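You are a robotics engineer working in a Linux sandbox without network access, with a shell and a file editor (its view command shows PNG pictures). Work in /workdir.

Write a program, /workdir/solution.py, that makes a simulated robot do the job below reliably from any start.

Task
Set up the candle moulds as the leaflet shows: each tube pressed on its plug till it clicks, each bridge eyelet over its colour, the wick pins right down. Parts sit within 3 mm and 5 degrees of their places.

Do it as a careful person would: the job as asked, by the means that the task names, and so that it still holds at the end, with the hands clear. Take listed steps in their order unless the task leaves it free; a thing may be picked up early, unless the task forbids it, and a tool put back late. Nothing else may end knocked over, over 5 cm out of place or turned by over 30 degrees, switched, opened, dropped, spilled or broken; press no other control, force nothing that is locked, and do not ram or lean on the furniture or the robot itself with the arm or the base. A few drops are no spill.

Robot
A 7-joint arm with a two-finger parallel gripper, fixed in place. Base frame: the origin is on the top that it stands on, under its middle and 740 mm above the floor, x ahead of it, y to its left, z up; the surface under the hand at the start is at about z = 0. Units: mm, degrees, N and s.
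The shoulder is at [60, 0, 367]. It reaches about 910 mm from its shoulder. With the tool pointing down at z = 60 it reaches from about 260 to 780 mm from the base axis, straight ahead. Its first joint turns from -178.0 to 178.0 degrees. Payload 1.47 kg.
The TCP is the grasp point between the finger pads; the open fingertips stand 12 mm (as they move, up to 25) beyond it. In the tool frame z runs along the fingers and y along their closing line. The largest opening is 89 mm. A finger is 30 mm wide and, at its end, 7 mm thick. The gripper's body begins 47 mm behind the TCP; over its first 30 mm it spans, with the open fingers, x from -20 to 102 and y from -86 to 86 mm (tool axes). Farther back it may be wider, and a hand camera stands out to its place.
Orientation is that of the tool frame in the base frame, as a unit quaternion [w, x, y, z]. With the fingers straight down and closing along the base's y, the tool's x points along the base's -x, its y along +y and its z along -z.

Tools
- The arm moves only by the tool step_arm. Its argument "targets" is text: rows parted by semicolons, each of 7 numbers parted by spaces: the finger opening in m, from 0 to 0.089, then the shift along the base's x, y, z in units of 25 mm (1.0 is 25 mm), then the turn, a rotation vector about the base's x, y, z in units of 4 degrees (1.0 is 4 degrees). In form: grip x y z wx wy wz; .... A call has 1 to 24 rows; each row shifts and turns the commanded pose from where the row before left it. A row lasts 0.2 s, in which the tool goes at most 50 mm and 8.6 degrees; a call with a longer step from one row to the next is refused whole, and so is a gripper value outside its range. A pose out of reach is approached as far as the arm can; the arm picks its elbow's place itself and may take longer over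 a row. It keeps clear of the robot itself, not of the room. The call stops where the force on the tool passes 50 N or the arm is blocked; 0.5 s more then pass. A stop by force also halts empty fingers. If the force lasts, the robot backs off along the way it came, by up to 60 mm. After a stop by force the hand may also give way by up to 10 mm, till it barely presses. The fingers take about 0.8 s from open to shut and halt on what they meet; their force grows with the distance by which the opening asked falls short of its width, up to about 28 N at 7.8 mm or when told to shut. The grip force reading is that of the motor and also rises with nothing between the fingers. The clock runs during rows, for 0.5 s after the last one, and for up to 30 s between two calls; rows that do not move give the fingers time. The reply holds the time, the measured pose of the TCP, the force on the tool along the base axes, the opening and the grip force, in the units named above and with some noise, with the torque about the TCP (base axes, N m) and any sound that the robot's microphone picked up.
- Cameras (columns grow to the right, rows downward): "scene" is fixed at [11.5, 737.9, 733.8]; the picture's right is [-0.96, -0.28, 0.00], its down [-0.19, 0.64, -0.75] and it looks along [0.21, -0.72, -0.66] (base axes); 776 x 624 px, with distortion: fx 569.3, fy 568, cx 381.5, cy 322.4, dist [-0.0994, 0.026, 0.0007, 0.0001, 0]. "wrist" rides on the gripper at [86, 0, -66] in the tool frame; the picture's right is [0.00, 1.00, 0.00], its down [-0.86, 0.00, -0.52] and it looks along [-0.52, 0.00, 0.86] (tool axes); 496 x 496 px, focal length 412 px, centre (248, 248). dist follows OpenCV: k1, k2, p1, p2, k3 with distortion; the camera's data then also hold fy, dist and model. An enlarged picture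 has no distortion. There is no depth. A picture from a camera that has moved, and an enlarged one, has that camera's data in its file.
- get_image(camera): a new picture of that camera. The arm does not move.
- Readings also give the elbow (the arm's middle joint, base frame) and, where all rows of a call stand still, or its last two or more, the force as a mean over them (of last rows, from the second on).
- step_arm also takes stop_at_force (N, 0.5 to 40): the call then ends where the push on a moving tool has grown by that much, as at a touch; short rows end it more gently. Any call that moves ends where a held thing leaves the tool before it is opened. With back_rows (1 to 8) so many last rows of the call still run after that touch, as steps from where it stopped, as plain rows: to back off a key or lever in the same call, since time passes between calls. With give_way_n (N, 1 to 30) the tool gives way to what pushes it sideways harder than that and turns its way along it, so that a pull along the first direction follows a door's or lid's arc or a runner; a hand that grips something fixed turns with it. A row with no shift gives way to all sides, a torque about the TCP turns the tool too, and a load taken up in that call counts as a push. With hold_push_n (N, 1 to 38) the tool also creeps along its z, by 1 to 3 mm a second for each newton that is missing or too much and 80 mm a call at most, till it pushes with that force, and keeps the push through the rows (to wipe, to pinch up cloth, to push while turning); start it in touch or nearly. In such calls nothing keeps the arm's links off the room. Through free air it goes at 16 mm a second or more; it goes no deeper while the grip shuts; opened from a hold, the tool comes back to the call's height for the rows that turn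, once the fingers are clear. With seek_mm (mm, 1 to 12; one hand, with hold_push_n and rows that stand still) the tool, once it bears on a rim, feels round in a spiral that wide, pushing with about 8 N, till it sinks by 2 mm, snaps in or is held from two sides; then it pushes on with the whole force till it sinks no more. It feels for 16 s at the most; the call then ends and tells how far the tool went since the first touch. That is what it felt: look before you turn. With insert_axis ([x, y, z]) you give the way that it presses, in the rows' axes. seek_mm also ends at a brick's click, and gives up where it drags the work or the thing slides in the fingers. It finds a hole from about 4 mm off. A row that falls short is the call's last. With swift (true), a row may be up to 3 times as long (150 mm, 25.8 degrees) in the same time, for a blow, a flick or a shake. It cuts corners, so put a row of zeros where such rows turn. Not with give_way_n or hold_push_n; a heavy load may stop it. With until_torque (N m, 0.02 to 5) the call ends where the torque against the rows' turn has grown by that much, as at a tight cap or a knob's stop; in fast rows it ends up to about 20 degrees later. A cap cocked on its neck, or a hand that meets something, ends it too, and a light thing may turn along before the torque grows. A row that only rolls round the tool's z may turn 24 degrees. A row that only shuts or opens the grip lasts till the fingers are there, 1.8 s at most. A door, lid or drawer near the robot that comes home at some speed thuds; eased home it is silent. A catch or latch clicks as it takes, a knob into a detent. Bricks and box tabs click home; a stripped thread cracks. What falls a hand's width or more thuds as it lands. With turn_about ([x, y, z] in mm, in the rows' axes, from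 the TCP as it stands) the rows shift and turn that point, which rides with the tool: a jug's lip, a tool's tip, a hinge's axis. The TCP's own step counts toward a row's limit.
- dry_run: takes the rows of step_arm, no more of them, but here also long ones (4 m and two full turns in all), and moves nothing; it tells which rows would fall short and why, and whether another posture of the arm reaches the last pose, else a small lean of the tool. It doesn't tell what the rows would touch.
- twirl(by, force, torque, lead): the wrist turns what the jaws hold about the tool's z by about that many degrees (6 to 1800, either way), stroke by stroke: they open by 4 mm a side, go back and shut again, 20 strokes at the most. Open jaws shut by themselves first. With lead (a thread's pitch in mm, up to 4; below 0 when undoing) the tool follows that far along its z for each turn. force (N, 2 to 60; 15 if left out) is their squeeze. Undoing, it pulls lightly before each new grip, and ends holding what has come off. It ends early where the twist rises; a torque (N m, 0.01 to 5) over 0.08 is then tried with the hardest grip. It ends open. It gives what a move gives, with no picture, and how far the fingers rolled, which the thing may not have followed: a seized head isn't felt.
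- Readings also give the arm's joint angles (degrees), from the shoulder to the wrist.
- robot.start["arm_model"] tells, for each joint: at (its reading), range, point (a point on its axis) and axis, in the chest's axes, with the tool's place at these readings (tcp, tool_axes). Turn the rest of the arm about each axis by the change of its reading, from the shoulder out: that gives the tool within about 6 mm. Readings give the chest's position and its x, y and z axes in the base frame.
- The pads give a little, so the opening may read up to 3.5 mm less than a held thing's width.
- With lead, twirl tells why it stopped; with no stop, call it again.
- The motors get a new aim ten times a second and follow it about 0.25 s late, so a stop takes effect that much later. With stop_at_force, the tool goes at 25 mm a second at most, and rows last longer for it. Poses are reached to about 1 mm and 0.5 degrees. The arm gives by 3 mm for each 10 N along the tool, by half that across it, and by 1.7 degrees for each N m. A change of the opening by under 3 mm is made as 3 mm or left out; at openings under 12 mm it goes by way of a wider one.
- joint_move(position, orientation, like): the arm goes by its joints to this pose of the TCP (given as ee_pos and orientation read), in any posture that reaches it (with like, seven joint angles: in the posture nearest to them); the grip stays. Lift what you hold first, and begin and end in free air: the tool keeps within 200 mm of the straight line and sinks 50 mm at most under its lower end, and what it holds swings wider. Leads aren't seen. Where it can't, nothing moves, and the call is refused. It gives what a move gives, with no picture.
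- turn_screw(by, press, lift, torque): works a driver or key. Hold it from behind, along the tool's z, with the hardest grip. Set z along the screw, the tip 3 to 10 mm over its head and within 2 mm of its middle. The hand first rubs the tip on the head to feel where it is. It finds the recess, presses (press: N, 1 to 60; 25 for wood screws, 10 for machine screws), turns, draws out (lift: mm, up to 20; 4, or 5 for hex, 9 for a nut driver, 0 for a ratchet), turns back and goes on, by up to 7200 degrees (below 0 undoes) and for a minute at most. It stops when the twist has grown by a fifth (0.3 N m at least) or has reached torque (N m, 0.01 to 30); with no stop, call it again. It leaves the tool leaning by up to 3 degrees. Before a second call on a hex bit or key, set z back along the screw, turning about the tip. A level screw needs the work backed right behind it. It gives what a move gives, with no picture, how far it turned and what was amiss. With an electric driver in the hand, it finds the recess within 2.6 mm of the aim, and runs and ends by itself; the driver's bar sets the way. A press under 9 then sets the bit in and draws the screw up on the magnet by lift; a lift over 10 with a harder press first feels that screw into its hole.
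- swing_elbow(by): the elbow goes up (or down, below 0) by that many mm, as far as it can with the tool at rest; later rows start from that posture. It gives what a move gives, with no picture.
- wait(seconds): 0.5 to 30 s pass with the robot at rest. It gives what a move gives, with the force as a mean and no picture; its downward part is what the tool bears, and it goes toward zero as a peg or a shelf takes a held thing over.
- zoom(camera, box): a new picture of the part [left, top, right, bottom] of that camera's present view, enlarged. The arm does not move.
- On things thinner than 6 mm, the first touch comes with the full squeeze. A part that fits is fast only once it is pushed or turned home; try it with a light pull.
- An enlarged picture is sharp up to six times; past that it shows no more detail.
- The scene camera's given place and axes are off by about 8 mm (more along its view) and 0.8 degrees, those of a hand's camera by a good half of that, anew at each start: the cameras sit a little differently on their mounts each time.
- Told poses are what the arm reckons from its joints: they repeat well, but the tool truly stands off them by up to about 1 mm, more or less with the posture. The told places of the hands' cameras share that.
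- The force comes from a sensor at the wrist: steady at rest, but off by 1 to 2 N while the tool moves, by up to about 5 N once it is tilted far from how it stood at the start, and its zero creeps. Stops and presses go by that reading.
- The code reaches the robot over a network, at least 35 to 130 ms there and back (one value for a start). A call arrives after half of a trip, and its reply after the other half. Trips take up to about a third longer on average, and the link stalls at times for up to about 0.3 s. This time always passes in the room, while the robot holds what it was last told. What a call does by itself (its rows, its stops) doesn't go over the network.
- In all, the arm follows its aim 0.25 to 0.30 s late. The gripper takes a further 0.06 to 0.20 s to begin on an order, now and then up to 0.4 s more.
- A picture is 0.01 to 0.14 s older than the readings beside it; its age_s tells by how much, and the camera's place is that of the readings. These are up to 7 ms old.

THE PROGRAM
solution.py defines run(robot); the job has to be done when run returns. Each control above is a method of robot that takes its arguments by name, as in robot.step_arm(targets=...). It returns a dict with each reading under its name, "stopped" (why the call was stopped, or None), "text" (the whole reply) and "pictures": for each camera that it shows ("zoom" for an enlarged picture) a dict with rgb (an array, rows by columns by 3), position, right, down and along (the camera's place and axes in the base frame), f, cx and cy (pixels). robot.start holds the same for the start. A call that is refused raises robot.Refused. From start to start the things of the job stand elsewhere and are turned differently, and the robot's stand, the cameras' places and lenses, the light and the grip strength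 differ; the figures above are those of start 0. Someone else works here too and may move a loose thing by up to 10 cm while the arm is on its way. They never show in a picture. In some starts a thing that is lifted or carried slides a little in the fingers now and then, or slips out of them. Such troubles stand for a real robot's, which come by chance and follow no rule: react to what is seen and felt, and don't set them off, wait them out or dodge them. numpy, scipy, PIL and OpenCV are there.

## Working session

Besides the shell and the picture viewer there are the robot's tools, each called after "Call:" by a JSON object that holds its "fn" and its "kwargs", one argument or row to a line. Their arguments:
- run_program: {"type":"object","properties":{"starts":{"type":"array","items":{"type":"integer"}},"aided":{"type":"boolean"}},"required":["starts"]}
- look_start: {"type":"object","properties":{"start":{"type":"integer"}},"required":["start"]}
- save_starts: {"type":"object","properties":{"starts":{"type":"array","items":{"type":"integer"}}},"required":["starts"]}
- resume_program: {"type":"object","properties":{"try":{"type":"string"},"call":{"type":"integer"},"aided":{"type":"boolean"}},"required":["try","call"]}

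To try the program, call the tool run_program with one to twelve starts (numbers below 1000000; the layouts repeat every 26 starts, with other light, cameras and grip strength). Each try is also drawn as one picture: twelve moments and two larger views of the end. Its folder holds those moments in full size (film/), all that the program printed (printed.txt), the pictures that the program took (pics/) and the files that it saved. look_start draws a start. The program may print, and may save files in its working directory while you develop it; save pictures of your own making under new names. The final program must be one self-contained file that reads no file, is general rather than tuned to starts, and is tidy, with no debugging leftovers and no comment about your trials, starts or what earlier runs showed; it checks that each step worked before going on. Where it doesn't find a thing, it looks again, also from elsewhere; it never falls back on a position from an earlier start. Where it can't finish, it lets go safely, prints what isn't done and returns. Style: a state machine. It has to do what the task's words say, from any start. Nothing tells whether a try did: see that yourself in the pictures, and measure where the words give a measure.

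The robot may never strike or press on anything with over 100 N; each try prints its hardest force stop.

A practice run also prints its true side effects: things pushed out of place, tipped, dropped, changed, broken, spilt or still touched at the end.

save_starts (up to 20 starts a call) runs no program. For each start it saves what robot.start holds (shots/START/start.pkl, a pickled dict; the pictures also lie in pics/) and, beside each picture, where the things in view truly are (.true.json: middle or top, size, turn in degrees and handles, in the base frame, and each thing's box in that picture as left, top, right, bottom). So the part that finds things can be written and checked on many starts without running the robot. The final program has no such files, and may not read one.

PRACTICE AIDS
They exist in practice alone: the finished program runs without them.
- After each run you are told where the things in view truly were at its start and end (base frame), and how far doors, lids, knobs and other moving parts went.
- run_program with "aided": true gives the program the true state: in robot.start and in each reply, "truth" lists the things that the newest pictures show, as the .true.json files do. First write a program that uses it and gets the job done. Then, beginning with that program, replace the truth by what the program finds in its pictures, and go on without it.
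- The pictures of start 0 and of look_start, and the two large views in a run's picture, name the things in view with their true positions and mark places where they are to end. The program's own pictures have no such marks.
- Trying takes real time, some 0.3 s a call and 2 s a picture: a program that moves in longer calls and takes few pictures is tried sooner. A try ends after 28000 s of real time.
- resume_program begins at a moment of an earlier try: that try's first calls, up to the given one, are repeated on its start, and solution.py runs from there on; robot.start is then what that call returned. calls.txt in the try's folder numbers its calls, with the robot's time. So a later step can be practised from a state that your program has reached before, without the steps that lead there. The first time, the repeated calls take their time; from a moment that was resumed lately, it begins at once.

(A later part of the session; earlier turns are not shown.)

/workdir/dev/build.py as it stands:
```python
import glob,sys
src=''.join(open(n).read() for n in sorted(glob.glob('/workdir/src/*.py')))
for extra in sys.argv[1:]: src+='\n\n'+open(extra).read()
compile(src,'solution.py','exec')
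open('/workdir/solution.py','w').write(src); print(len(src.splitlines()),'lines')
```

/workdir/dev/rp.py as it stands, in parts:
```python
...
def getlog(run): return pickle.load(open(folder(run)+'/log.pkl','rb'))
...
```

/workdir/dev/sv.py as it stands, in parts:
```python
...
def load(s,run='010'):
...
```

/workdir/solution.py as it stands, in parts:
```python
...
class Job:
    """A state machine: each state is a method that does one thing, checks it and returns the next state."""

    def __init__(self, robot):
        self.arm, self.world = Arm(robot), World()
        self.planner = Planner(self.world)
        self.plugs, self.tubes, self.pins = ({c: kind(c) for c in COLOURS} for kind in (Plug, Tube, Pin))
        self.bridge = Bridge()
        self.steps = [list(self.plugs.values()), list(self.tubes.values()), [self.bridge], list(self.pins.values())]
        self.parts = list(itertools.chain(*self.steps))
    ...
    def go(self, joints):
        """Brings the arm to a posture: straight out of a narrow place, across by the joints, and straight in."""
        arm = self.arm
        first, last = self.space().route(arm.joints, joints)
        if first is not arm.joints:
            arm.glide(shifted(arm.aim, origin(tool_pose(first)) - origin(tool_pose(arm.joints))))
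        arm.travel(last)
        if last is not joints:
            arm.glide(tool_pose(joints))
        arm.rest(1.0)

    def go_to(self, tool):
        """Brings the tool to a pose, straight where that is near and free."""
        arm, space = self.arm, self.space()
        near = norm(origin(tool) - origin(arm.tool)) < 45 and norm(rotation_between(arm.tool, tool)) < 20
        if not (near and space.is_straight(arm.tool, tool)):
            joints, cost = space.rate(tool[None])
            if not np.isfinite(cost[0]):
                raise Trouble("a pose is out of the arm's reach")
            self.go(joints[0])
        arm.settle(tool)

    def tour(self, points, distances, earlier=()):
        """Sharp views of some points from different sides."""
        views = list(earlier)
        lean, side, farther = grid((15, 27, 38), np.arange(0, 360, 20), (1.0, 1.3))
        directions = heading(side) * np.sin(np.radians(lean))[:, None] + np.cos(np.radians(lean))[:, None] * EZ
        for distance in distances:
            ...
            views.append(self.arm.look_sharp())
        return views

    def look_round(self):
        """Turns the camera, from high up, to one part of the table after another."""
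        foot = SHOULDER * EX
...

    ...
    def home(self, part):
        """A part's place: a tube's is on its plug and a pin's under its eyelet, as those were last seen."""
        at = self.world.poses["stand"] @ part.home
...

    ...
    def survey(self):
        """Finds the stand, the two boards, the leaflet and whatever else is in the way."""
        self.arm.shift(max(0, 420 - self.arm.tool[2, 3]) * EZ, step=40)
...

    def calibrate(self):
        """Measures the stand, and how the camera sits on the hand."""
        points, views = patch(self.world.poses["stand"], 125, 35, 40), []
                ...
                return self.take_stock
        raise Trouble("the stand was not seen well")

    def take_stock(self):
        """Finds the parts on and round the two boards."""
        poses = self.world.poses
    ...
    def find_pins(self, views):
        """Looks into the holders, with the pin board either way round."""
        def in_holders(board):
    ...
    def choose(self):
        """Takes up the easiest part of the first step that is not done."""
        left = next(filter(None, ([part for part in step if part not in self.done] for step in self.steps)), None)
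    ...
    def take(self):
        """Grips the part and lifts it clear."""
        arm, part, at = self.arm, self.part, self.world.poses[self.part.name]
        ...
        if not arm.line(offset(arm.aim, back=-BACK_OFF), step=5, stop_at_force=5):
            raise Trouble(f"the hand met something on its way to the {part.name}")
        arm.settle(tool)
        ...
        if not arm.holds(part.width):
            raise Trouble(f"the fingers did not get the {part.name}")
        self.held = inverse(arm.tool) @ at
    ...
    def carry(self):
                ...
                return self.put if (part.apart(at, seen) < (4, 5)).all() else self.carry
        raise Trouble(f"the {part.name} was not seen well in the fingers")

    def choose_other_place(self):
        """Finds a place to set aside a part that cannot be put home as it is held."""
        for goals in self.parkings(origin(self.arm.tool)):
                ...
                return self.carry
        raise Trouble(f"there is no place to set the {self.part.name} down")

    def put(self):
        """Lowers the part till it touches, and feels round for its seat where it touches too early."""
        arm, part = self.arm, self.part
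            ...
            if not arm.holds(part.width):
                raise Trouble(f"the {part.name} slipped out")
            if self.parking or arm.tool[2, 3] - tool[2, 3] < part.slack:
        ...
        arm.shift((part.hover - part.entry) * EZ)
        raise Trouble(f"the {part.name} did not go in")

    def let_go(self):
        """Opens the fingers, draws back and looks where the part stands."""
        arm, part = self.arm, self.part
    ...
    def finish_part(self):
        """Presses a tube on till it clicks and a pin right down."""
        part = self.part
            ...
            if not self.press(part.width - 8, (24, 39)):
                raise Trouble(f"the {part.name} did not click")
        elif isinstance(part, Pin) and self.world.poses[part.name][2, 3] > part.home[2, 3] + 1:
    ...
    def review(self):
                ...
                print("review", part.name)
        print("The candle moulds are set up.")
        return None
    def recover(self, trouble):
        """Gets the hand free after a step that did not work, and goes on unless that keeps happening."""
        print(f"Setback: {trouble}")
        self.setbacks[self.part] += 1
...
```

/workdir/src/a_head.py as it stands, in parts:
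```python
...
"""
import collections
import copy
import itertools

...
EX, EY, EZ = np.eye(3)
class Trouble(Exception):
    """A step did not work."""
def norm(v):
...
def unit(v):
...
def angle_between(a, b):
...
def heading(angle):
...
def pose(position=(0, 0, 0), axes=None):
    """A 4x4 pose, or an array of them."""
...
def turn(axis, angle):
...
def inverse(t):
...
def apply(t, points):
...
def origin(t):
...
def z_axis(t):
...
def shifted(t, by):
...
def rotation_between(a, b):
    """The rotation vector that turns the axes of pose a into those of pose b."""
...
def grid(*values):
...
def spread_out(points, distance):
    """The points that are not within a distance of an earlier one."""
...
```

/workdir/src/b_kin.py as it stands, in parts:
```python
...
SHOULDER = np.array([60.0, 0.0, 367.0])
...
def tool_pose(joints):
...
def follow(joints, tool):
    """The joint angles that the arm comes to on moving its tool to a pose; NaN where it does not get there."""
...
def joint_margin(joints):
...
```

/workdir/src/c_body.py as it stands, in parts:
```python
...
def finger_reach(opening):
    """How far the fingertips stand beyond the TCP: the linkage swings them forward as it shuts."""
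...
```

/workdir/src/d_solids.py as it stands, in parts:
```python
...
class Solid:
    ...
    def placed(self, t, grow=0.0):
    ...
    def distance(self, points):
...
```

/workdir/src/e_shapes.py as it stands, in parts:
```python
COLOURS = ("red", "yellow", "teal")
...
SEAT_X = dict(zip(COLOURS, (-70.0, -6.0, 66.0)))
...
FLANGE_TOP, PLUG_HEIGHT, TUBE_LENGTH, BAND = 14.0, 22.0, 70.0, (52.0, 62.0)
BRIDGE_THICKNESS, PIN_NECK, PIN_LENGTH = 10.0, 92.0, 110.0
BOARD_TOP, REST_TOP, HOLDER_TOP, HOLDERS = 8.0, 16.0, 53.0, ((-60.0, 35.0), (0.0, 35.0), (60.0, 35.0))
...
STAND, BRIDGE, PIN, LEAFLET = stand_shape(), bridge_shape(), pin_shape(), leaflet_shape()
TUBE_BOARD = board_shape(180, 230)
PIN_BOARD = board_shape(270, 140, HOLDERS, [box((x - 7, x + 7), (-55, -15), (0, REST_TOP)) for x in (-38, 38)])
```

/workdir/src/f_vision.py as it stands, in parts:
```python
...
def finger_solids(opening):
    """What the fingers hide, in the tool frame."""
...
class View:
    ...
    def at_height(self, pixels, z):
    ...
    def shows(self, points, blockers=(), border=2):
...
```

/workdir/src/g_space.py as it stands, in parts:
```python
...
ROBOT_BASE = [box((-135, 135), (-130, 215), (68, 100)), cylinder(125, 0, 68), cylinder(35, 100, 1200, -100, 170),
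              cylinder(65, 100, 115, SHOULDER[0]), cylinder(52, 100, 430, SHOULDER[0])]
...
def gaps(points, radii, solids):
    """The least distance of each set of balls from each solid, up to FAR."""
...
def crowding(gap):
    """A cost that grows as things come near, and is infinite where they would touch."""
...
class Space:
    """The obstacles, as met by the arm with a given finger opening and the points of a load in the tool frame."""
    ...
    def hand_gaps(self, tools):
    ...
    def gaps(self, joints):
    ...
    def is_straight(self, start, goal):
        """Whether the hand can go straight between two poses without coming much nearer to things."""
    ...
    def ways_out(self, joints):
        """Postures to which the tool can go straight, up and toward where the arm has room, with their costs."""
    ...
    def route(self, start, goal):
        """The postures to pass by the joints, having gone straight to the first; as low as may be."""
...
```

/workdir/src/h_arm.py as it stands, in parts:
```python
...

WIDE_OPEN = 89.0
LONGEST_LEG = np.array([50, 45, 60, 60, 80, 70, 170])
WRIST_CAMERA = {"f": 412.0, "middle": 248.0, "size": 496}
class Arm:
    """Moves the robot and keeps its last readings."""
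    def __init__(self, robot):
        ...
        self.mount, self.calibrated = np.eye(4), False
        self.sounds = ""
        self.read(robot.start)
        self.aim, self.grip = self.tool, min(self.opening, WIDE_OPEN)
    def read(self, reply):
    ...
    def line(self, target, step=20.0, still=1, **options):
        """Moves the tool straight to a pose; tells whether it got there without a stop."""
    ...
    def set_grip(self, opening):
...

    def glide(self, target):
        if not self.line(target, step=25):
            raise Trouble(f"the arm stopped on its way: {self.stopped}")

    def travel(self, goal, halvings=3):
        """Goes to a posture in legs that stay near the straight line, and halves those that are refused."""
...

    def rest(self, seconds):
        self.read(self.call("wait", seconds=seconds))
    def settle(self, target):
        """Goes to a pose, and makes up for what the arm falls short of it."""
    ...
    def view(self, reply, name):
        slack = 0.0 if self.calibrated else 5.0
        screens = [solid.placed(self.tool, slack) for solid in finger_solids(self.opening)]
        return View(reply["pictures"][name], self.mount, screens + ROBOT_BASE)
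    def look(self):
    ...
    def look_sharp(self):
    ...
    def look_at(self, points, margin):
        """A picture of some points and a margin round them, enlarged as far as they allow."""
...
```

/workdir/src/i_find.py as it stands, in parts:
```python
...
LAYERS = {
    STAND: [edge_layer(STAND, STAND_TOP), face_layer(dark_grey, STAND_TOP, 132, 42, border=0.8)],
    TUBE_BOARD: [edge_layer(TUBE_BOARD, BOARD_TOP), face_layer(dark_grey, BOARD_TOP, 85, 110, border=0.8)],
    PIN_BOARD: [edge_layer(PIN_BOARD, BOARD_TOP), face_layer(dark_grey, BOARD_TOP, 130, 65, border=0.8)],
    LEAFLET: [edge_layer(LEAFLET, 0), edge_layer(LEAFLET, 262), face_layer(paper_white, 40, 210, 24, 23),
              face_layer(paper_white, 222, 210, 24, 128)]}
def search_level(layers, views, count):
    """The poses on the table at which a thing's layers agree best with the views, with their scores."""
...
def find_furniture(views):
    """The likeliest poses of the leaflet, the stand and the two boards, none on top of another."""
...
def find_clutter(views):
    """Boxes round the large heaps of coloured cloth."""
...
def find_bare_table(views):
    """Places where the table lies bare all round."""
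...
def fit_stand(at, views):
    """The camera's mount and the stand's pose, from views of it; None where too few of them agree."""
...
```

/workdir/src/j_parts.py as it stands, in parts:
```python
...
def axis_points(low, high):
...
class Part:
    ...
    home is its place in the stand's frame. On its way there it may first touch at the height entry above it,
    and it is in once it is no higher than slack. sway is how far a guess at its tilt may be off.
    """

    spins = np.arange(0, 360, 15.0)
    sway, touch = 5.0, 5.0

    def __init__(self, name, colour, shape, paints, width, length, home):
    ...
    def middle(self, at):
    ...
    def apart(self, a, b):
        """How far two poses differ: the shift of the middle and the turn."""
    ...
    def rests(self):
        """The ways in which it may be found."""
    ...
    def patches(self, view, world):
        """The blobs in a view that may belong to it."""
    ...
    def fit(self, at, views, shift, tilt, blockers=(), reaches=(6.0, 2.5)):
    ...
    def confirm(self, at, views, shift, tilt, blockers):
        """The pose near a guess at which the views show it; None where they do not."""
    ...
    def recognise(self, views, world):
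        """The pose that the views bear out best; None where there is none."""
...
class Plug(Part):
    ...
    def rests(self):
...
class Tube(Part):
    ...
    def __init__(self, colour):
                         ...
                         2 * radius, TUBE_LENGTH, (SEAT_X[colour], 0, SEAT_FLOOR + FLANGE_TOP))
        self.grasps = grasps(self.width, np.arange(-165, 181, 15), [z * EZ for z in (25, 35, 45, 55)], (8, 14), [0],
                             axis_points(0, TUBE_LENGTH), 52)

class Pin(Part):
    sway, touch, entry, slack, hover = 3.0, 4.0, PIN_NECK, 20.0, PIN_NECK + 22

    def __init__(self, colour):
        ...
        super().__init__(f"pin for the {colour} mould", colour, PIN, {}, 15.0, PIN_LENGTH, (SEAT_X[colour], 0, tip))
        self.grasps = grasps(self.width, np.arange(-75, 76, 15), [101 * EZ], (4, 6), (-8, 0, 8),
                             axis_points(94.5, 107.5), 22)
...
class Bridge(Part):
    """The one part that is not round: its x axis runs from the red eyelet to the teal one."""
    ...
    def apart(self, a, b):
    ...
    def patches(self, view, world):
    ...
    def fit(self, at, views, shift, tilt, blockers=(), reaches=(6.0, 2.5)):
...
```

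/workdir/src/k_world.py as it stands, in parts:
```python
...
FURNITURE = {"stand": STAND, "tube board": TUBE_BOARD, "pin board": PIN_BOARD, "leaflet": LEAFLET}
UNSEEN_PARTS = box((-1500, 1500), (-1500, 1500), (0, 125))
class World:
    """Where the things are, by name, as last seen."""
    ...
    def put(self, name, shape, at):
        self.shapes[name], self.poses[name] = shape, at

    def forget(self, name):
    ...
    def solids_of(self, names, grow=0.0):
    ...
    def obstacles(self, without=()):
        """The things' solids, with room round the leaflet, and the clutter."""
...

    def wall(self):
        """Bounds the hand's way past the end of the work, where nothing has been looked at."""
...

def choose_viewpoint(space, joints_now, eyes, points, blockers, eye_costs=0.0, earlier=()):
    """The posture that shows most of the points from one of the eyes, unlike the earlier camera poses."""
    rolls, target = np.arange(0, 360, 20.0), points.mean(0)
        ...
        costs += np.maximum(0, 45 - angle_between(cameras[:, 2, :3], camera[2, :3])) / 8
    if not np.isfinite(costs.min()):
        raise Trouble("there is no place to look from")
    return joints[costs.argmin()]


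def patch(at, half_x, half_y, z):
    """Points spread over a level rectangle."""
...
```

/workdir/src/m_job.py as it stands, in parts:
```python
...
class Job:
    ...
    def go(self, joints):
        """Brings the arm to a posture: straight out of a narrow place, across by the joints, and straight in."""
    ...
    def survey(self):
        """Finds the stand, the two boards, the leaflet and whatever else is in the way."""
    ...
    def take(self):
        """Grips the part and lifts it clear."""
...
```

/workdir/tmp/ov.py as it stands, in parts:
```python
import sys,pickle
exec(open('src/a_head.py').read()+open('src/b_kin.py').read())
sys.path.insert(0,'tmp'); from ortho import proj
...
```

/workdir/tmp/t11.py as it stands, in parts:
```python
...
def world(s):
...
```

```bash
cd /workdir && grep -h -E "left the tool|thud|slipped" runs/015_*/trace.txt runs/02*/trace.txt | cut -c1-150; python - <<'E'
import sys; sys.path.insert(0,'dev')
from rp import *
log=getlog('022_start13'); last=log[0][2]; o=[]
for n,k,r in log[1:]:
    if 'ee_pos' not in r: continue
    if n=='joint_move':
        d=np.abs(np.array(r['joint angles'])-last['joint angles']); o.append((round(np.linalg.norm(np.array(r['ee_pos'])-last['ee_pos'])),round(d.max()),int(d.argmax())+1,round(r['time_s']-last['time_s'],1)))
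    last=r
print(o[10:50]); import cv2; print(cv2.__version__,hasattr(cv2,'createLineSegmentDetector'))
E
grep -n -B6 -A3 "left the tool" runs/015_start7/trace.txt | cut -c1-150 | head -30
```

```text
  !113 heard thud, thud, thud F=[0.1, 0.2, -0.4]
323 454s carry red tube TROUBLE the arm stopped on its way: the held thing left the tool; the commanded pose is now the measured one
  !324 joint_move stopped: the held thing left the tool; the commanded pose is now the measured one
  !325 heard thud F=[-0.4, -0.2, -0.1]
  !107 heard thud, thud F=[-0.1, 0.2, -0.4]
[(309, 72, 5, 2.1), (174, 51, 7, 1.8), (103, 53, 7, 1.8), (150, 53, 7, 1.8), (178, 38, 1, 1.5), (330, 40, 1, 2.4), (237, 73, 7, 3.9), (242, 28, 4, 7.5), (234, 27, 4, 2.1), (184, 45, 1, 2.4), (93, 43, 1, 2.4), (112, 53, 7, 2.6), (59, 53, 7, 1.8), (186, 51, 7, 1.9), (89, 31, 7, 18.1), (112, 33, 7, 1.4), (128, 28, 2, 1.3), (153, 28, 2, 1.3), (195, 23, 1, 2.0), (264, 33, 7, 1.4), (219, 34, 4, 2.0), (130, 109, 7, 3.0), (247, 104, 7, 2.8), (304, 37, 1, 2.4), (29, 29, 7, 1.4), (143, 77, 5, 2.7), (251, 77, 5, 2.3), (123, 40, 7, 2.5), (268, 41, 7, 1.7), (181, 62, 6, 1.9), (173, 61, 6, 2.0), (13, 75, 5, 2.5), (315, 75, 7, 2.3), (135, 56, 5, 2.0)]
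4.12.0 True
35-279 393s let_go yellow tub [1.00 d[0.6, 0.1, 1.8] r0.2]
36-282 416s finish_part yellow tub
37-  !295 heard snap F=[-1.9, 1.8, 5.6]
38-298 427s reach red tube [0.95 d[3.1, 0.7, -1.3] r0.7]
39-306 434s reach red tube [0.94 d[-0.3, 0.2, -0.0] r0.0]
40-312 451s take red tube open=31.3 lean=14
41:323 454s carry red tube TROUBLE the arm stopped on its way: the held thing left the tool; the commanded pose is now the measured one
42:  !324 joint_move stopped: the held thing left the tool; the commanded pose is now the measured one
43-325 458s get_free red tube
44-  !325 heard thud F=[-0.4, -0.2, -0.1]
45-327 606s search red tube
```

```bash
cd /workdir && cp -r src tmp/src_v1 && python - <<'E'
import re
def sub(f,a,b):
    s=open(f).read(); assert s.count(a)==1,(f,a,s.count(a)); open(f,'w').write(s.replace(a,b))
sub('src/a_head.py','import collections\n','import collections\nimport contextlib\n')
sub('src/h_arm.py','''    def glide(self, target):
        if not self.line(target, step=25):
''','''    def glide(self, target, step=25.0):
        if not self.line(target, step):
''')
sub('src/h_arm.py','''    def rest(self, seconds):''','''    def convey(self, goal):
        """Goes to a posture slowly, by the way that the joints would take."""
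        for joints in np.linspace(self.joints, goal, int(np.abs(goal - self.joints).max() / 12) + 2)[1:]:
            self.glide(tool_pose(joints), GENTLE_STEP)
            if np.abs(self.joints - joints).max() > 8:
                self.travel(joints)

    def rest(self, seconds):''')
sub('src/h_arm.py','WIDE_OPEN = 89.0\n','WIDE_OPEN, GENTLE_STEP = 89.0, 12.0\n')
sub('src/h_arm.py','''        self.sounds = ""
''','''        self.sounds, self.load = "", []
''')
sub('src/h_arm.py','''for solid in finger_solids(self.opening)]''','''for solid in finger_solids(self.opening)]''')
sub('src/h_arm.py','''self.sounds, self.load = "", []''','''self.sounds = ""''')
sub('src/k_world.py','''def choose_viewpoint(space, joints_now, eyes, points, blockers, eye_costs=0.0, earlier=()):
    """The posture that shows most of the points from one of the eyes, unlike the earlier camera poses."""''',
'''def viewpoints(space, joints_now, eyes, points, blockers, eye_costs=0.0, earlier=()):
    """A few postures that show most of the points from one of the eyes, unlike the earlier camera poses."""''')
sub('src/k_world.py','''    if not np.isfinite(costs.min()):
        raise Trouble("there is no place to look from")
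    return joints[costs.argmin()]
''','''    return spread_out(joints[[i for i in np.argsort(costs)[:60] if np.isfinite(costs[i])]], 35)[:3]
''')
E
cat > src/l_plan.py <<'E'


# ---------------------------------------------------------------- choosing how to take and place a part

BACK_OFF, PICK_ROOM, RELEASE_ROOM = 70.0, 16.0, 11.0


def offset(tools, rise=0.0, back=0.0):
    """Tool poses raised, and drawn back along the fingers."""
    return shifted(tools, rise * EZ) @ pose((0, 0, -back))


class Planner:
    """Rates tool poses by the room round the hand and by the arm's posture, and shuns those that failed."""

    def __init__(self, world):
        self.world, self.failed = world, []

    def rate(self, tools, stages):
        """stages lists what must be free near each pose: a space, with the tool's rise and its way back."""
        costs = np.where(z_axis(tools)[..., 2] < -0.05, 0.0, np.inf)
        for space, rise, back in stages:
            live = np.isfinite(costs)
            costs[live] = np.maximum(costs[live], crowding(space.hand_gaps(offset(tools[live], rise, back))))
        live = np.isfinite(costs)
        if live.any():
            space, rise, back = stages[-1]
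            costs[live] += space.rate(offset(tools[live], rise, back), tools[live])[1]
        costs += (angle_between(z_axis(tools), -EZ) / 35) ** 2
        for tool in self.failed:
            change = norm(origin(tools) - origin(tool)) / 40 + norm(tools[..., :3, :3] - tool[:3, :3]).max(-1) / 0.6
            costs += 15 * np.exp(-change ** 2)
        return costs

    def taking(self, part, tools):
        shut = Space(self.world.obstacles([part.name]), part.width)
        wide = Space(self.world.obstacles(), part.width + PICK_ROOM)
        return self.rate(tools, [(shut, 0, 0)] + [(wide, 0, back) for back in (0, 20, 45, BACK_OFF)])

    def placing(self, part, goals, holds):
        """The cost of putting a part at each goal with each hold; a goal counts the worse the higher it is."""
        solids = self.world.obstacles([part.name])
        shut, wide = Space(solids, part.width), Space(solids, part.width + RELEASE_ROOM)
        goals = goals.reshape(-1, *[1] * (holds.ndim - 2), 4, 4)
        stages = [(shut, 0, 0)] + [(wide, 0, back) for back in (0, 25, 55)]
        stages += [(shut, share * part.hover, 0) for share in (0.5, 1)]
        heights = goals[..., 2, 3] - goals[..., 2, 3].min()
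        return self.rate(goals @ holds, stages) + heights + 20 * self.is_taken(part, goals)

    def is_taken(self, part, goals):
        """Whether another part lies where this one is to go."""
        points, others = apply(goals, part.outline), self.world.solids((part.name, *FURNITURE))
        return gaps(points, np.zeros(len(part.outline)), others).min(-1, initial=0) < -9

    def grasp(self, part, goals):
        """The cost of the best way to bring a part to one of some poses, and the grasp, in the part's frame."""
        holds, costs = part.grasps
        spun = turn(EZ, part.spins)[:, None] @ holds
        taking = self.taking(part, self.world.poses[part.name] @ spun)
        costs = costs + taking.min(0)
        best = np.argsort(costs)[:max(24, 480 // len(goals))]
        best = best[np.isfinite(costs[best])]
        if len(best) == 0:
            return np.inf, None
        totals = costs[best] + self.placing(part, goals, spun[:, best]).min((0, 1))
        chosen = best[totals.argmin()]
        return totals.min(), spun[taking[:, chosen].argmin(), chosen]

    def place(self, part, held, goals, tool_now):
        """The best of some poses, spun about the part's axis, for a part as it is held; None where none will do."""
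        spins = turn(EZ, part.spins)
        poses = goals[:, None] @ spins
        turning = norm((poses @ inverse(held))[..., :3, :3] - tool_now[:3, :3]).max(-1)
        costs = self.placing(part, goals, spins @ inverse(held)) + np.minimum(1.5, 4 * turning)
        return poses[np.unravel_index(costs.argmin(), costs.shape)] if np.isfinite(costs.min()) else None

    def press(self, part, opening):
        """The tool pose that lays the fingertips on top of a part."""
        tilts = np.arange(-45, 46, 15)
        top = self.world.poses[part.name] @ pose(part.length * EZ)
        holds = turn(EY, 180 + tilts) @ pose(np.outer(np.sign(tilts), 11 * EX) - finger_reach(opening) * EZ)
        tools = pose(origin(top)) @ turn(EZ, part.spins)[:, None] @ holds
        space = Space(self.world.obstacles([part.name]), opening)
        costs = self.rate(tools, [(space, rise, 0) for rise in (-2, 15, 40)]) + np.abs(tilts) / 2
        if not np.isfinite(costs.min()):
            raise Trouble(f"the {part.name} cannot be reached for pressing")
        return tools[np.unravel_index(costs.argmin(), costs.shape)]

    def way_out(self, space, tool, rise):
        """Shifts that lift a held part clear, going sideways first where something hangs over it."""
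        ways = [[rise * EZ]] + [[7 * EZ, length * side, (rise - 7) * EZ] for length in (15, 30, 50, 80, 120)
                                for side in heading(np.arange(0, 360, 22.5))]
        at_start = space.hand_gaps(offset(tool[None], 4))[0].clip(0.5, 12)

        def cost(way):
            corners = np.cumsum(way, 0)
            path = np.vstack([np.linspace(a, b, int(norm(b - a) / 6) + 2) for a, b in zip([4 * EZ, *corners], corners)])
            squeeze = (1 - space.hand_gaps(shifted(tool, path)) / at_start).clip(0).max()
            return 30 * squeeze ** 2 + norm(np.array(way)).sum() / 30

        ends = shifted(tool, np.array([np.sum(way, 0) for way in ways]))
        return ways[np.argmin([cost(way) for way in ways] + space.rate(ends)[1].clip(0, 40) / 4)]

    def spots(self, part, near):
        """Bare places on the table where a part could be set aside."""
        spots, room = self.world.bare_spots, max(part.width, norm(part.outline).max()) + 30
        free = np.min([solid.distance(spots + 10 * EZ) for solid in self.world.obstacles([part.name]) + ROBOT_BASE], 0)
        costs = np.abs(norm(spots - SHOULDER * EX) - 400) + norm(spots - near) / 2 + 20 * np.maximum(0, room - free)
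        return np.reshape(spread_out(spots[np.argsort(costs)[:40]], 70)[:3], (-1, 3))
E
python - <<'E'
import sys; sys.path.insert(0,'/workdir/dev')
import pickle,glob
D=pickle.load(open('/workdir/runs/012_start3/survey.pkl','rb')); print({k:type(v) for k,v in D.items()})
E
cat dev/sv2.py
```

```text
{'survey': <class 'list'>, 'F': <class 'dict'>, 'clutter': <class 'list'>, 'stand': <class 'list'>, 'tube board': <class 'list'>, 'pin board': <class 'list'>, 'truth': <class 'list'>}
exec(open('/workdir/dev/dv.py').read())
TN={'red':'slim','yellow':'middle','teal':'stout'}
def mk(d):
    if isinstance(d,list): return [mk(x) for x in d]
    T=d['told']; v=View(dict(rgb=d['rgb'],position=T[:3,3],right=T[:3,0],down=T[:3,1],along=T[:3,2],f=d['f'],cx=d['middle'][0]+.5,cy=d['middle'][1]+.5),None,[Solid(*s) for s in d['screens']]); return v
def load2(s):
    D=pickle.load(open(sorted(glob.glob(f'/workdir/runs/01[12]_start{s}/survey.pkl'))[-1],'rb'))
    for k in ('survey','stand','tube board','pin board'):
        if k in D: D[k]=mk(D[k])
    tr={}
    for t in D['truth']:
        if 'centre' in t: tr[t['name'] if t['name']!='wick pin' else 'pin%d'%round(t['centre'][1])]=t
    return D,tr
```

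```bash
cd /workdir && python - <<'E'
def sub(f,a,b):
    s=open(f).read(); assert s.count(a)==1,(f,a,s.count(a)); open(f,'w').write(s.replace(a,b))
s=open('src/l_plan.py').read()
i=s.index('    def is_taken'); j=s.index('    def grasp(')
s=s[:i]+s[j:]
s=s.replace('''        heights = goals[..., 2, 3] - goals[..., 2, 3].min()
        return self.rate(goals @ holds, stages) + heights + 20 * self.is_taken(part, goals)
''','''        return self.rate(goals @ holds, stages) + goals[..., 2, 3] - goals[..., 2, 3].min()
''')
open('src/l_plan.py','w').write(s)
sub('src/j_parts.py','''    and it is in once it is no higher than slack. sway is how far a guess at its tilt may be off.
    """

    spins = np.arange(0, 360, 15.0)
    sway, touch = 5.0, 5.0
''','''    and it is in once it is no higher than slack; drops are the heights from which it may be let go.
    sway is how far a guess at its tilt may be off, and touch the force with which it is set down.
    """

    spins = np.arange(0, 360, 15.0)
    sway, touch, drops = 5.0, 5.0, (0.0,)
''')
sub('src/j_parts.py','''    sway, touch, entry, slack, hover = 3.0, 4.0, PIN_NECK, 20.0, PIN_NECK + 22
''','''    sway, touch, drops = 3.0, 4.0, (0.0, 7.0, 14.0)
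    entry, slack, hover = PIN_NECK, 8.0, PIN_NECK + 22
''')
sub('src/j_parts.py','''[101 * EZ], (4, 6), (-8, 0, 8),''','''[101 * EZ], (3, 6), (-9, 0, 9),''')
sub('src/j_parts.py','''for z in (25, 35, 45, 55)], (8, 14), [0],
                             axis_points(0, TUBE_LENGTH), 52)''','''for z in (25, 35, 45, 55)], (4.5, 9, 14),
                             [0], axis_points(0, TUBE_LENGTH), 52)

    def may_roll_off(self, at, board):
        """Whether it lies on the board so near the edge that it would go over if it rolled a little."""
        at = inverse(board) @ at
        roll = (0.2 * self.width + 4) * unit(np.cross(EZ, z_axis(at)))
        over = (np.abs(self.middle(at) + [roll, -roll])[:, :2] > TUBE_BOARD.solids[0].half[:2]).any()
        return abs(at[2, 2]) < 0.07 and self.middle(at)[2] > self.width / 2 + BOARD_TOP / 2 and over''')
sub('src/k_world.py','''    def wall(self):''','''    def refit(self, name, views):
        """Measures a piece of furniture anew, wherever the views show it; tells whether they do."""
        shape, blockers = self.shapes[name], self.solids_of(["leaflet"])

        def guesses():
            yield self.poses[name]
            for at, _ in search_level(LAYERS[shape], views, 2):
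                yield min(at @ turn(EZ, [0, 180]), key=lambda way: norm(rotation_between(way, self.poses[name])))

        for guess in guesses():
            at, agreement = fit(shape, guess, views, (6, 6, 0, 0, 0, 2), blockers=blockers, reaches=(14, 6, 2.5))
            if agreement > 0.4:
                self.poses[name] = at
                return True
        return False

    def wall(self):''')
E
cat > src/m_job.py <<'E'


# ---------------------------------------------------------------- the job

SURVEY_BEARINGS = (-85, -42, 0, 42, 85)
MOST_STEPS, MOST_SETBACKS, MOST_SEARCHES = 600, 8, 3
DETOUR_COST = 20.0


class Job:
    """A state machine: each state is a method that does one thing, checks it and returns the next state."""

    def __init__(self, robot):
        self.arm, self.world = Arm(robot), World()
        self.planner = Planner(self.world)
        self.plugs, self.tubes, self.pins = ({c: kind(c) for c in COLOURS} for kind in (Plug, Tube, Pin))
        self.bridge = Bridge()
        self.steps = [list(self.plugs.values()), list(self.tubes.values()), [self.bridge], list(self.pins.values())]
        self.parts = list(itertools.chain(*self.steps))
        self.done, self.clicked, self.set_aside, self.doubted = set(), set(), set(), set()
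        self.last_seen, self.setbacks, self.searches = {}, collections.Counter(), collections.Counter()
        self.part = self.grasp = self.held = self.goals = self.goal = self.target = None
        self.ready = self.parking = self.inspected = False
        self.fumbles = 0

    def run(self):
        state = self.survey
        for _ in range(MOST_STEPS):
            try:
                state = state()
            except (Trouble, ValueError) as trouble:
                state = self.recover(trouble)
            if state is None:
                break
        self.finish()

    # ------------------------------------------------------------ moving

    def space(self):
        if self.held is None:
            return Space(self.world.obstacles(), self.arm.grip)
        return Space(self.world.obstacles(), self.part.width, apply(self.held, self.part.outline))

    def go(self, joints):
        """Brings the arm to a posture: straight out of a narrow place, across by the joints, and straight in."""
        arm = self.arm
        across, step = (arm.travel, 25.0) if self.held is None else (arm.convey, GENTLE_STEP)
        first, *stops = self.space().route(arm.joints, joints)
        if first is not arm.joints:
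            arm.glide(shifted(arm.aim, origin(tool_pose(first)) - origin(tool_pose(arm.joints))), step)
        for stop in stops:
            across(stop)
        if stops[-1] is not joints:
            arm.glide(tool_pose(joints), step)
        arm.rest(1.0)

    def go_near(self, target, rise=0.0, back=0.0):
        """Brings the tool to a pose from which it can go straight to a target."""
        arm, space, tool = self.arm, self.space(), offset(target, rise, back)
        self.target = target
        near = norm(origin(tool) - origin(arm.tool)) < 45 and norm(rotation_between(arm.tool, tool)) < 20
        if not (near and space.is_straight(arm.tool, tool) and joint_margin(follow(arm.joints, target)) > 3):
            joints, cost = space.rate(tool[None], target[None])
            if not np.isfinite(cost[0]):
                raise Trouble("a pose is out of the arm's reach")
            self.go(joints[0])
        arm.settle(tool)

    def go_to_any(self, choices):
        """Goes to the first of some postures that the arm gets to; tells whether there was one."""
        for joints in choices:
            with contextlib.suppress(Trouble):
                self.go(joints)
                return True
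        return False

    def withdraw(self):
        """Draws the hand up, clear of whatever may lie round it."""
        ways = [origin(tool_pose(way)) for _, way in self.space().ways_out(self.arm.joints)]
        self.arm.shift(min(ways, key=lambda place: max(0, 200 - place[2])) - ways[0], step=GENTLE_STEP)

    # ------------------------------------------------------------ looking

    def tour(self, points, distances, earlier=()):
        """Sharp views of some points from different sides."""
        views = list(earlier)
        lean, side, farther = grid((15, 27, 38), np.arange(0, 360, 20), (1.0, 1.3))
        directions = heading(side) * np.sin(np.radians(lean))[:, None] + np.cos(np.radians(lean))[:, None] * EZ
        for distance in distances:
            eyes = points.mean(0) + distance * farther[:, None] * directions
            if self.go_to_any(viewpoints(self.space(), self.arm.joints, eyes, points, self.world.solids_of(["leaflet"]),
                                         (38 - lean) / 8 + (farther - 1) * 8, [view.pose for view in views])):
                views.append(self.arm.look_sharp())
                views[-1].screens += self.load()
        return views

    def look_round(self):
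        """Turns the camera, from high up, to one part of the table after another."""
        foot = SHOULDER * EX
        for side in SURVEY_BEARINGS[::-1] if self.arm.joints[0] > 0 else SURVEY_BEARINGS:
            eyes = foot + np.array([[440], [500]]) * heading(0.27 * side) + 620 * EZ
            points = patch(pose(foot) @ turn(EZ, side) @ pose(430 * EX), 220, 220, 0)
            if self.go_to_any(viewpoints(self.space(), self.arm.joints, eyes, points, [])):
                yield side

    def load(self):
        """The solids of the part in the fingers."""
        if self.held is None:
            return []
        return [solid.placed(self.arm.tool @ self.held, 1.0) for solid in self.part.shape.solids]

    def note(self, part, at):
        self.world.put(part.name, part.shape, at)
        self.last_seen[part], self.searches[part] = part.middle(at), 0

    def missing(self):
        return [part for part in self.parts if part.name not in self.world.poses]

    def loose(self):
        """The parts that lie at a known place and are still to be put home."""
        return [part for part in self.parts if part.name in self.world.poses and part not in self.done]

    def find(self, parts, views):
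        """Notes those of some parts that two of the views show from near."""
        for part in parts:
            at = part.recognise(views, self.world)
            if at is not None:
                self.last_seen[part] = part.middle(at)
                if well_shown(part.middle(at), views):
                    self.note(part, at)

    def see(self, part, *guesses):
        """Looks from where the hand is whether a part lies near one of some poses, and notes where."""
        view = self.arm.look_at(apply(np.array(guesses), part.outline), 8)
        for guess in guesses:
            at = part.confirm(guess, [view], 1.4, 2.5, self.world.solids([part.name]))
            if at is not None:
                self.note(part, at)
                return True
        return False

    def expect(self, part, *guesses):
        if not self.see(part, *guesses):
            self.world.forget(part.name)
            raise Trouble(f"the {part.name} is not where it should be")

    def stand_is_unmoved(self):
        at, blockers = self.world.poses["stand"], self.world.solids(["stand"]) + self.load()
        seen, agreement = fit(STAND, at, [self.arm.look()], (2, 2, 0.5, 0, 0, 0.6), blockers=blockers)
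        return agreement > 0.45 and norm(origin(seen @ self.part.home) - origin(at @ self.part.home)) < 2.5

    # ------------------------------------------------------------ where the parts belong

    def home(self, part):
        """A part's place: a tube's is on its plug and a pin's under its eyelet, as those were last seen."""
        at = self.world.poses["stand"] @ part.home
        if isinstance(part, Tube):
            guide = self.world.poses[self.plugs[part.colour].name] @ pose(PLUG_HEIGHT * EZ)
        elif isinstance(part, Pin):
            guide = self.world.poses[self.bridge.name] @ pose((SEAT_X[part.colour], 0, BRIDGE_THICKNESS))
        else:
            return at
        return shifted(at, (origin(guide) - origin(at)) * [1, 1, 0])

    def is_home(self, part):
        return (part.apart(self.world.poses[part.name], self.world.poses["stand"] @ part.home) < (3.5, 4.5)).all()

    def is_covered(self, part):
        """Whether a later step has put something on it."""
        if isinstance(part, Plug):
            return self.tubes[part.colour] in self.done
        later = {Tube: [self.bridge], Bridge: self.pins.values(), Pin: []}[type(part)]
        return not self.done.isdisjoint(later)

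    def parkings(self, part, near):
        """Sets of poses in which a part could be set aside, the better sets first."""
        spots = self.planner.spots(part, near)
        return [shifted(rests[None], spots[:, None]).reshape(-1, 4, 4) for rests in part.parkings() if len(spots)]

    def plan_home(self, part):
        goals = shifted(self.home(part), np.outer(part.drops, EZ))
        return Plan(*self.planner.grasp(part, goals), goals, False)

    def plan_aside(self, part):
        for goals in self.parkings(part, self.last_seen[part]):
            plan = Plan(*self.planner.grasp(part, goals), goals, True)
            if np.isfinite(plan.cost):
                return plan
        return Plan(np.inf, None, None, True)

    def begin(self, part, plan):
        self.part, (_, self.grasp, self.goals, self.parking) = part, plan
        return self.reach

    # ------------------------------------------------------------ states: finding things

    def survey(self):
        """Finds the stand, the two boards, the leaflet and whatever else is in the way."""
        self.arm.shift(max(0, 420 - self.arm.tool[2, 3]) * EZ, step=40)
        views = [self.arm.look() for _ in self.look_round()]
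        if not views:
            raise Trouble("there is no place to look from")
        found = find_furniture(views)
        for name, shape in FURNITURE.items():
            self.world.put(name, shape, found[shape][0])
        self.world.clutter = find_clutter(views) + [self.world.wall(), UNSEEN_PARTS]
        self.world.bare_spots = find_bare_table(views)
        return self.calibrate

    def calibrate(self):
        """Measures the stand, and how the camera sits on the hand."""
        points, views = patch(self.world.poses["stand"], 125, 35, 40), []
        for distances in ((310, 310, 310, 250), (330, 270)):
            views = self.tour(points, distances, views)
            found = fit_stand(self.world.poses["stand"], views)
            if found is not None:
                self.arm.mount, self.world.poses["stand"] = found
                self.arm.calibrated = True
                return self.take_stock
        raise Trouble("the stand was not seen well")

    def take_stock(self):
        """Finds the parts on and round the two boards."""
        views = self.tour(patch(self.world.poses["pin board"], 125, 45, 40), (340, 340))
        if not self.world.refit("pin board", views):
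            raise Trouble("the pin board was not seen well")
        self.find_pins(views)
        self.find([self.bridge], views)
        views = self.tour(patch(self.world.poses["tube board"], 105, 125, 25), (360, 360, 360))
        if not self.world.refit("tube board", views):
            raise Trouble("the tube board was not seen well")
        self.find([*self.plugs.values(), *self.tubes.values()], views)
        self.world.clutter.remove(UNSEEN_PARTS)
        self.ready = True
        return self.choose

    def find_pins(self, views):
        """Looks into the holders, with the pin board either way round."""
        def in_holders(board):
            holders = [solid.placed(board) for solid in PIN_BOARD.solids]
            found = {pin: pin.confirm(board @ pose((x, y, BOARD_TOP)), views, 1.5, 2, holders)
                     for pin, (x, y) in zip(self.pins.values(), HOLDERS)}
            return board, {pin: at for pin, at in found.items() if at is not None}

        boards = self.world.poses["pin board"] @ turn(EZ, [0, 180])
        self.world.poses["pin board"], found = max(map(in_holders, boards), key=lambda trial: len(trial[1]))
        for pin, at in found.items():
            self.note(pin, at)

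    def hiding_places(self, part):
        """Where a part was last seen, then wherever a view from high up hints at it, then round about."""
        board = "tube board" if isinstance(part, (Plug, Tube)) else "pin board"
        start = self.last_seen.get(part, origin(self.world.poses[board]))
        yield start
        hints = []
        for _ in self.look_round():
            view = self.arm.look_sharp()
            hints += [view.at_height(middle, 25) for _, middle in part.patches(view, self.world)]
        hints = sorted(hints, key=lambda place: norm(place - start))
        yield from spread_out(hints, 70)[:4]
        if self.searches[part] > 1 or not hints:
            yield from start + 170 * heading(np.arange(0, 360, 72) + 25 * self.searches[part])

    def search(self):
        """Looks for a part that is not where it should be, and takes in what else has changed there."""
        part, world = self.part, self.world
        self.searches[part] += 1
        self.withdraw()
        self.arm.set_grip(WIDE_OPEN)
        for place in self.hiding_places(part):
            views = self.tour(patch(pose(place * [1, 1, 0]), 100, 100, 25), (360, 360, 360))
            for name in ("tube board", "pin board"):
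                if well_shown(origin(world.poses[name]), views):
                    world.refit(name, views)
            for other in self.loose():
                if well_shown(self.last_seen[other], views):
                    world.put(other.name, other.shape, other.confirm(world.poses[other.name], views, 2.5, 3,
                                                                     world.solids([other.name])))
            self.find(self.missing(), views)
            if part.name in world.poses:
                break
        return self.choose

    def inspect(self):
        """Looks the stand over, and takes up again whatever on it is not as it was left."""
        world, before = self.world, self.world.poses["stand"]
        if self.held is None:
            self.arm.set_grip(WIDE_OPEN)
        views = self.tour(patch(before, 125, 30, 70), (320, 320, 320))
        if not world.refit("stand", views):
            raise Trouble("the stand was not found")
        for part in self.done:
            world.poses[part.name] = world.poses["stand"] @ inverse(before) @ world.poses[part.name]
        self.doubted.clear()
        for part in [part for part in self.parts[::-1] if part in self.done]:
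            if isinstance(part, Plug) and self.is_covered(part):
                continue
            at = part.confirm(world.poses[part.name], views, 1.5, 2, world.solids([part.name]))
            if at is not None:
                self.note(part, at)
            if at is None or not self.is_home(part):
                self.doubted.add(part)
                if self.held is None and not self.is_covered(part):
                    self.done.remove(part)
                    world.put(part.name, part.shape, at)
        self.inspected = True
        if self.held is None:
            return self.choose
        self.goals = shifted(self.home(self.part), np.outer(self.part.drops, EZ))
        return self.carry

    # ------------------------------------------------------------ states: moving a part

    def choose(self):
        """Takes up the easiest part of the first step that is not done."""
        self.target = None
        step = next((step for step in self.steps if not self.done.issuperset(step)), None)
        if step is None:
            return None if self.inspected else self.inspect
        at_hand = [part for part in step if part in self.loose()]
        for part in self.missing():
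            if self.searches[part] < (MOST_SEARCHES if part in step and not at_hand else 1):
                self.part = part
                return self.search
        for part in at_hand:
            if self.is_home(part):
                self.part = part
                return self.finish_part
        for tube in self.tubes.values():
            if tube in self.loose() and tube not in self.set_aside and tube.may_roll_off(
                    self.world.poses[tube.name], self.world.poses["tube board"]):
                plan = self.plan_aside(tube)
                if np.isfinite(plan.cost):
                    return self.begin(tube, plan)
        return self.choose_way(at_hand) if at_hand else None

    def choose_way(self, parts):
        """Plans to take a part straight home, or by way of a place where it can be taken better."""
        plans = {part: self.plan_home(part) for part in parts}
        part = min(parts, key=lambda part: plans[part].cost - 10 * (part is self.part))
        direct = plans[part]
        if direct.cost > DETOUR_COST + 10 and (part not in self.set_aside or np.isinf(direct.cost)):
            for other in sorted(parts, key=lambda other: other is not part):
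                detour = self.plan_aside(other)
                if detour.cost + DETOUR_COST < direct.cost:
                    return self.begin(other, detour)
        if np.isinf(direct.cost):
            self.part = part
            self.world.forget(part.name)
            raise Trouble(f"the {part.name} cannot be taken where it lies")
        return self.begin(part, direct)

    def reach(self):
        """Brings the open hand near the part, and makes sure that it and its neighbours still lie there."""
        part, poses = self.part, self.world.poses
        at = poses[part.name]
        cost = self.planner.taking(part, (at @ self.grasp)[None])[0]
        self.go_near(at @ self.grasp, back=BACK_OFF)
        self.arm.set_grip(part.width + PICK_ROOM)
        self.expect(part, at)
        for tube in self.tubes.values():
            if tube is not part and tube in self.loose() and norm(self.last_seen[tube] - self.last_seen[part]) < 110:
                self.see(tube, poses[tube.name])
        changed = self.planner.taking(part, (poses[part.name] @ self.grasp)[None])[0] > cost + 6
        return self.choose if changed or (part.apart(at, poses[part.name]) > (5, 6)).any() else self.take

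    def take(self):
        """Grips the part and lifts it clear."""
        arm, part, at = self.arm, self.part, self.world.poses[self.part.name]
        tool = at @ self.grasp
        arm.settle(offset(tool, back=BACK_OFF))
        self.world.forget(part.name)
        self.clicked.discard(part)
        self.inspected, self.fumbles, arm.sounds = False, 0, ""
        if not arm.line(offset(arm.aim, back=-BACK_OFF), step=5, stop_at_force=5):
            raise Trouble(f"the hand met something on its way to the {part.name}")
        arm.settle(tool)
        arm.set_grip(part.width - 12)
        if not arm.holds(part.width):
            raise Trouble(f"the fingers did not get the {part.name}")
        self.held = inverse(arm.tool) @ at
        rise = 45 if self.parking else max(45, self.goals[0, 2, 3] + part.hover - at[2, 3])
        for shift in self.planner.way_out(self.space(), arm.tool, max(rise, part.lift)):
            arm.glide(shifted(arm.aim, shift), GENTLE_STEP)
        return self.carry

    def carry(self):
        """Brings the part over its place."""
        part = self.part
        self.goal = self.planner.place(part, self.held, self.goals, self.arm.tool)
        if self.goal is None:
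            return self.choose_other_place
        self.go_near(self.goal @ inverse(self.held), rise=part.hover)
        return self.aim if self.parking or self.inspected or self.stand_is_unmoved() else self.inspect

    def choose_other_place(self):
        """Finds a place to set aside a part that cannot be put home as it is held."""
        for goals in self.parkings(self.part, origin(self.arm.tool)):
            if self.planner.place(self.part, self.held, goals, self.arm.tool) is not None:
                self.goals, self.parking = goals, True
                return self.carry
        raise Trouble(f"there is no place to set the {self.part.name} down")

    def aim(self):
        """Measures how the part sits in the fingers."""
        arm, part = self.arm, self.part
        at = arm.tool @ self.held
        views, pads = [arm.look_at(apply(at, part.outline), 10)], offset(arm.tool, back=8 - finger_reach(part.width))
        for spread, reaches in (((2, 0.4, 2, 0.7, 3, 0.5), (5, 2.5)), ((6, 0.4, 6, 0.7, 14, 0.5), (18, 8, 2.5))):
            seen, agreement = fit(part.shape, at, views, spread, pads, reaches=reaches)
            if agreement > 0.55:
                self.held = inverse(arm.tool) @ seen
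                if (part.apart(at, seen) < (4, 5)).all():
                    return self.put
                self.target = None
                raise Trouble(f"the {part.name} has slid in the fingers")
        if self.parking:
            return self.put
        raise Trouble(f"the {part.name} was not seen well in the fingers")

    def put(self):
        """Lowers the part till it touches, and feels round for its seat where it touches too early."""
        arm, part = self.arm, self.part
        tool = self.goal @ inverse(self.held)
        entry, slack, turns = (6, 8, []) if self.parking else (part.entry, part.slack, [0, 180, 90, 270])
        arm.settle(offset(tool, part.hover))
        for miss in [0 * EX, *(1.6 * heading(np.array(turns) + 45 * self.fumbles))]:
            arm.settle(offset(shifted(tool, miss), entry + 4))
            arm.shift(-(entry + 7) * EZ, step=1.5 if entry < 50 else 3, stop_at_force=part.touch)
            if not arm.holds(part.width):
                raise Trouble(f"the {part.name} slipped out")
            if arm.tool[2, 3] - tool[2, 3] < slack:
                return self.let_go
        raise Trouble(f"the {part.name} did not go in")

    def let_go(self):
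        """Opens the fingers, draws back and looks where the part stands."""
        arm, part = self.arm, self.part
        at, self.held = arm.tool @ self.held, None
        self.note(part, at)
        arm.set_grip(part.width + RELEASE_ROOM)
        arm.glide(offset(arm.aim, back=55), step=10)
        if self.parking:
            self.set_aside.add(part)
            self.expect(part, self.goal, at)
            return self.choose
        self.expect(part, self.home(part), at)
        if not self.is_home(part):
            raise Trouble(f"the {part.name} is not quite in its place")
        return self.finish_part

    def finish_part(self):
        """Presses a tube on till it clicks and a pin right down."""
        part = self.part
        if isinstance(part, Tube):
            if part not in self.clicked:
                self.press(part.width - 8, (24, 39))
            if part not in self.clicked and self.height(part) > 0.5:
                raise Trouble(f"the {part.name} did not click")
        elif isinstance(part, Pin) and self.height(part) > 1.2:
            self.press(0, (8,))
        if not self.is_home(part):
            raise Trouble(f"the {part.name} is not quite in its place")
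        self.done.add(part)
        return self.choose

    def height(self, part):
        return self.world.poses[part.name][2, 3] - part.home[2, 3]

    def press(self, opening, forces):
        """Presses on top of the part with the fingertips, harder and harder till it clicks, and looks at it."""
        arm, part = self.arm, self.part
        tool = self.planner.press(part, opening)
        self.inspected, arm.sounds = False, ""
        arm.set_grip(opening)
        self.go_near(tool, rise=25)
        arm.settle(offset(tool, 5))
        start = arm.aim
        for force in forces:
            arm.line(offset(start, -12 - 0.4 * force), step=1.5, stop_at_force=force)
            arm.line(start)
            if "snap" in arm.sounds:
                self.clicked.add(part)
                break
        arm.shift(35 * EZ)
        self.expect(part, self.home(part), self.world.poses[part.name])

    # ------------------------------------------------------------ states: trouble, and ending

    def recover(self, trouble):
        """Goes on after a step that did not work, unless that keeps happening."""
        print(f"Setback: {trouble}")
        self.setbacks[self.part] += 1
        if self.setbacks[self.part] > (MOST_SETBACKS if self.ready else 2):
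            return None
        return self.get_free if self.ready else self.survey

    def get_free(self):
        """Draws the hand back from where a step stopped, and tries that step another way."""
        arm, part = self.arm, self.part
        arm.rest(0.5)
        arm.aim = arm.tool
        dropped = self.held is not None and not arm.holds(part.width)
        if self.target is not None and not dropped:
            self.planner.failed.append(self.target)
        self.target = None
        if dropped:
            self.last_seen[part], self.held = part.middle(arm.tool @ self.held), None
        if self.held is not None:
            self.fumbles += 1
            self.back_off(rise=np.clip(self.goals[0, 2, 3] + part.hover - (arm.tool @ self.held)[2, 3], 8, 120))
            return self.carry if self.fumbles < 3 else self.choose_other_place
        if 0 < arm.grip < part.width:
            arm.set_grip(max(arm.opening, part.width) + RELEASE_ROOM)
        self.back_off(back=50)
        if dropped and self.done:
            self.withdraw()
            return self.inspect
        return self.choose

    def back_off(self, rise=0.0, back=0.0):
        """Moves the tool up or back along the fingers, as far as that is free."""
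        for share in (1, 0.5, 0.25):
            tool = offset(self.arm.aim, share * rise, share * back)
            if self.space().is_straight(self.arm.aim, tool):
                self.arm.line(tool, step=8, stop_at_force=12)
                break

    def finish(self):
        """Sets down whatever is still held, leaves the hand clear and tells how far the job got."""
        arm = self.arm
        with contextlib.suppress(Trouble):
            if self.held is not None:
                if arm.holds(self.part.width):
                    arm.shift(-arm.tool[2, 3] * EZ, step=4, stop_at_force=4)
                self.held = None
                arm.set_grip(self.part.width + RELEASE_ROOM)
                self.back_off(back=55)
            self.withdraw()
        undone = [part.name for part in self.parts if part not in self.done]
        doubted = [part.name for part in self.parts if part in self.done & self.doubted]
        print(f"Not done: {', '.join(undone)}." if undone else "The candle moulds are set up.")
        if doubted:
            print(f"Not seen in place at the last look: {', '.join(doubted)}.")


def run(robot):
    Job(robot).run()
E
python - <<'E'
def sub(f,a,b):
    s=open(f).read(); assert s.count(a)==1,(f,a,s.count(a)); open(f,'w').write(s.replace(a,b))
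sub('/workdir/src/l_plan.py','RELEASE_ROOM = 70.0, 16.0, 11.0\n','RELEASE_ROOM = 70.0, 16.0, 11.0\nPlan = collections.namedtuple("Plan", "cost grasp goals parking")\n')
sub('/workdir/src/k_world.py','''        self.shapes[name], self.poses[name] = shape, at
''','''        """Notes a thing's pose; None stands for unknown."""
        self.shapes[name], self.poses[name] = shape, at
        if at is None:
            self.forget(name)
''')
sub('/workdir/src/k_world.py','''def patch(''','''def well_shown(point, views):
    return sum(view.shows(point[None], border=60)[0] and norm(point - view.eye) < 620 for view in views) > 1


def patch(''')
sub('/workdir/src/m_job.py','''        rise = 45 if self.parking else max(45, self.goals[0, 2, 3] + part.hover - at[2, 3])
        for shift in self.planner.way_out(self.space(), arm.tool, max(rise, part.lift)):
''','''        rise = max(45, self.goals[0, 2, 3] + part.hover - at[2, 3], part.entry + 10)
        for shift in self.planner.way_out(self.space(), arm.tool, rise):
''')
E
```

```text
(no output)
```

```bash
cd /workdir && wc -l src/*.py && grep -n "Plan = \|def well_shown\|part.entry + 10\|def may_roll_off\|def refit\|def convey\|def viewpoints\|choose_viewpoint\|best_postures\|part.lift" src/*.py; python dev/build.py dev/wrap.py && python -m pyflakes solution.py 2>&1 | head
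```

```text
   133 src/a_head.py
    79 src/b_kin.py
    44 src/c_body.py
   116 src/d_solids.py
    69 src/e_shapes.py
   242 src/f_vision.py
   116 src/g_space.py
   138 src/h_arm.py
   137 src/i_find.py
   266 src/j_parts.py
   105 src/k_world.py
   104 src/l_plan.py
   548 src/m_job.py
  2097 total
src/h_arm.py:87:    def convey(self, goal):
src/j_parts.py:204:    def may_roll_off(self, at, board):
src/k_world.py:48:    def refit(self, name, views):
src/k_world.py:79:def viewpoints(space, joints_now, eyes, points, blockers, eye_costs=0.0, earlier=()):
src/k_world.py:98:def well_shown(point, views):
src/l_plan.py:6:Plan = collections.namedtuple("Plan", "cost grasp goals parking")
src/m_job.py:382:        rise = max(45, self.goals[0, 2, 3] + part.hover - at[2, 3], part.entry + 10)
2150 lines
python3.13: No module named pyflakes
```

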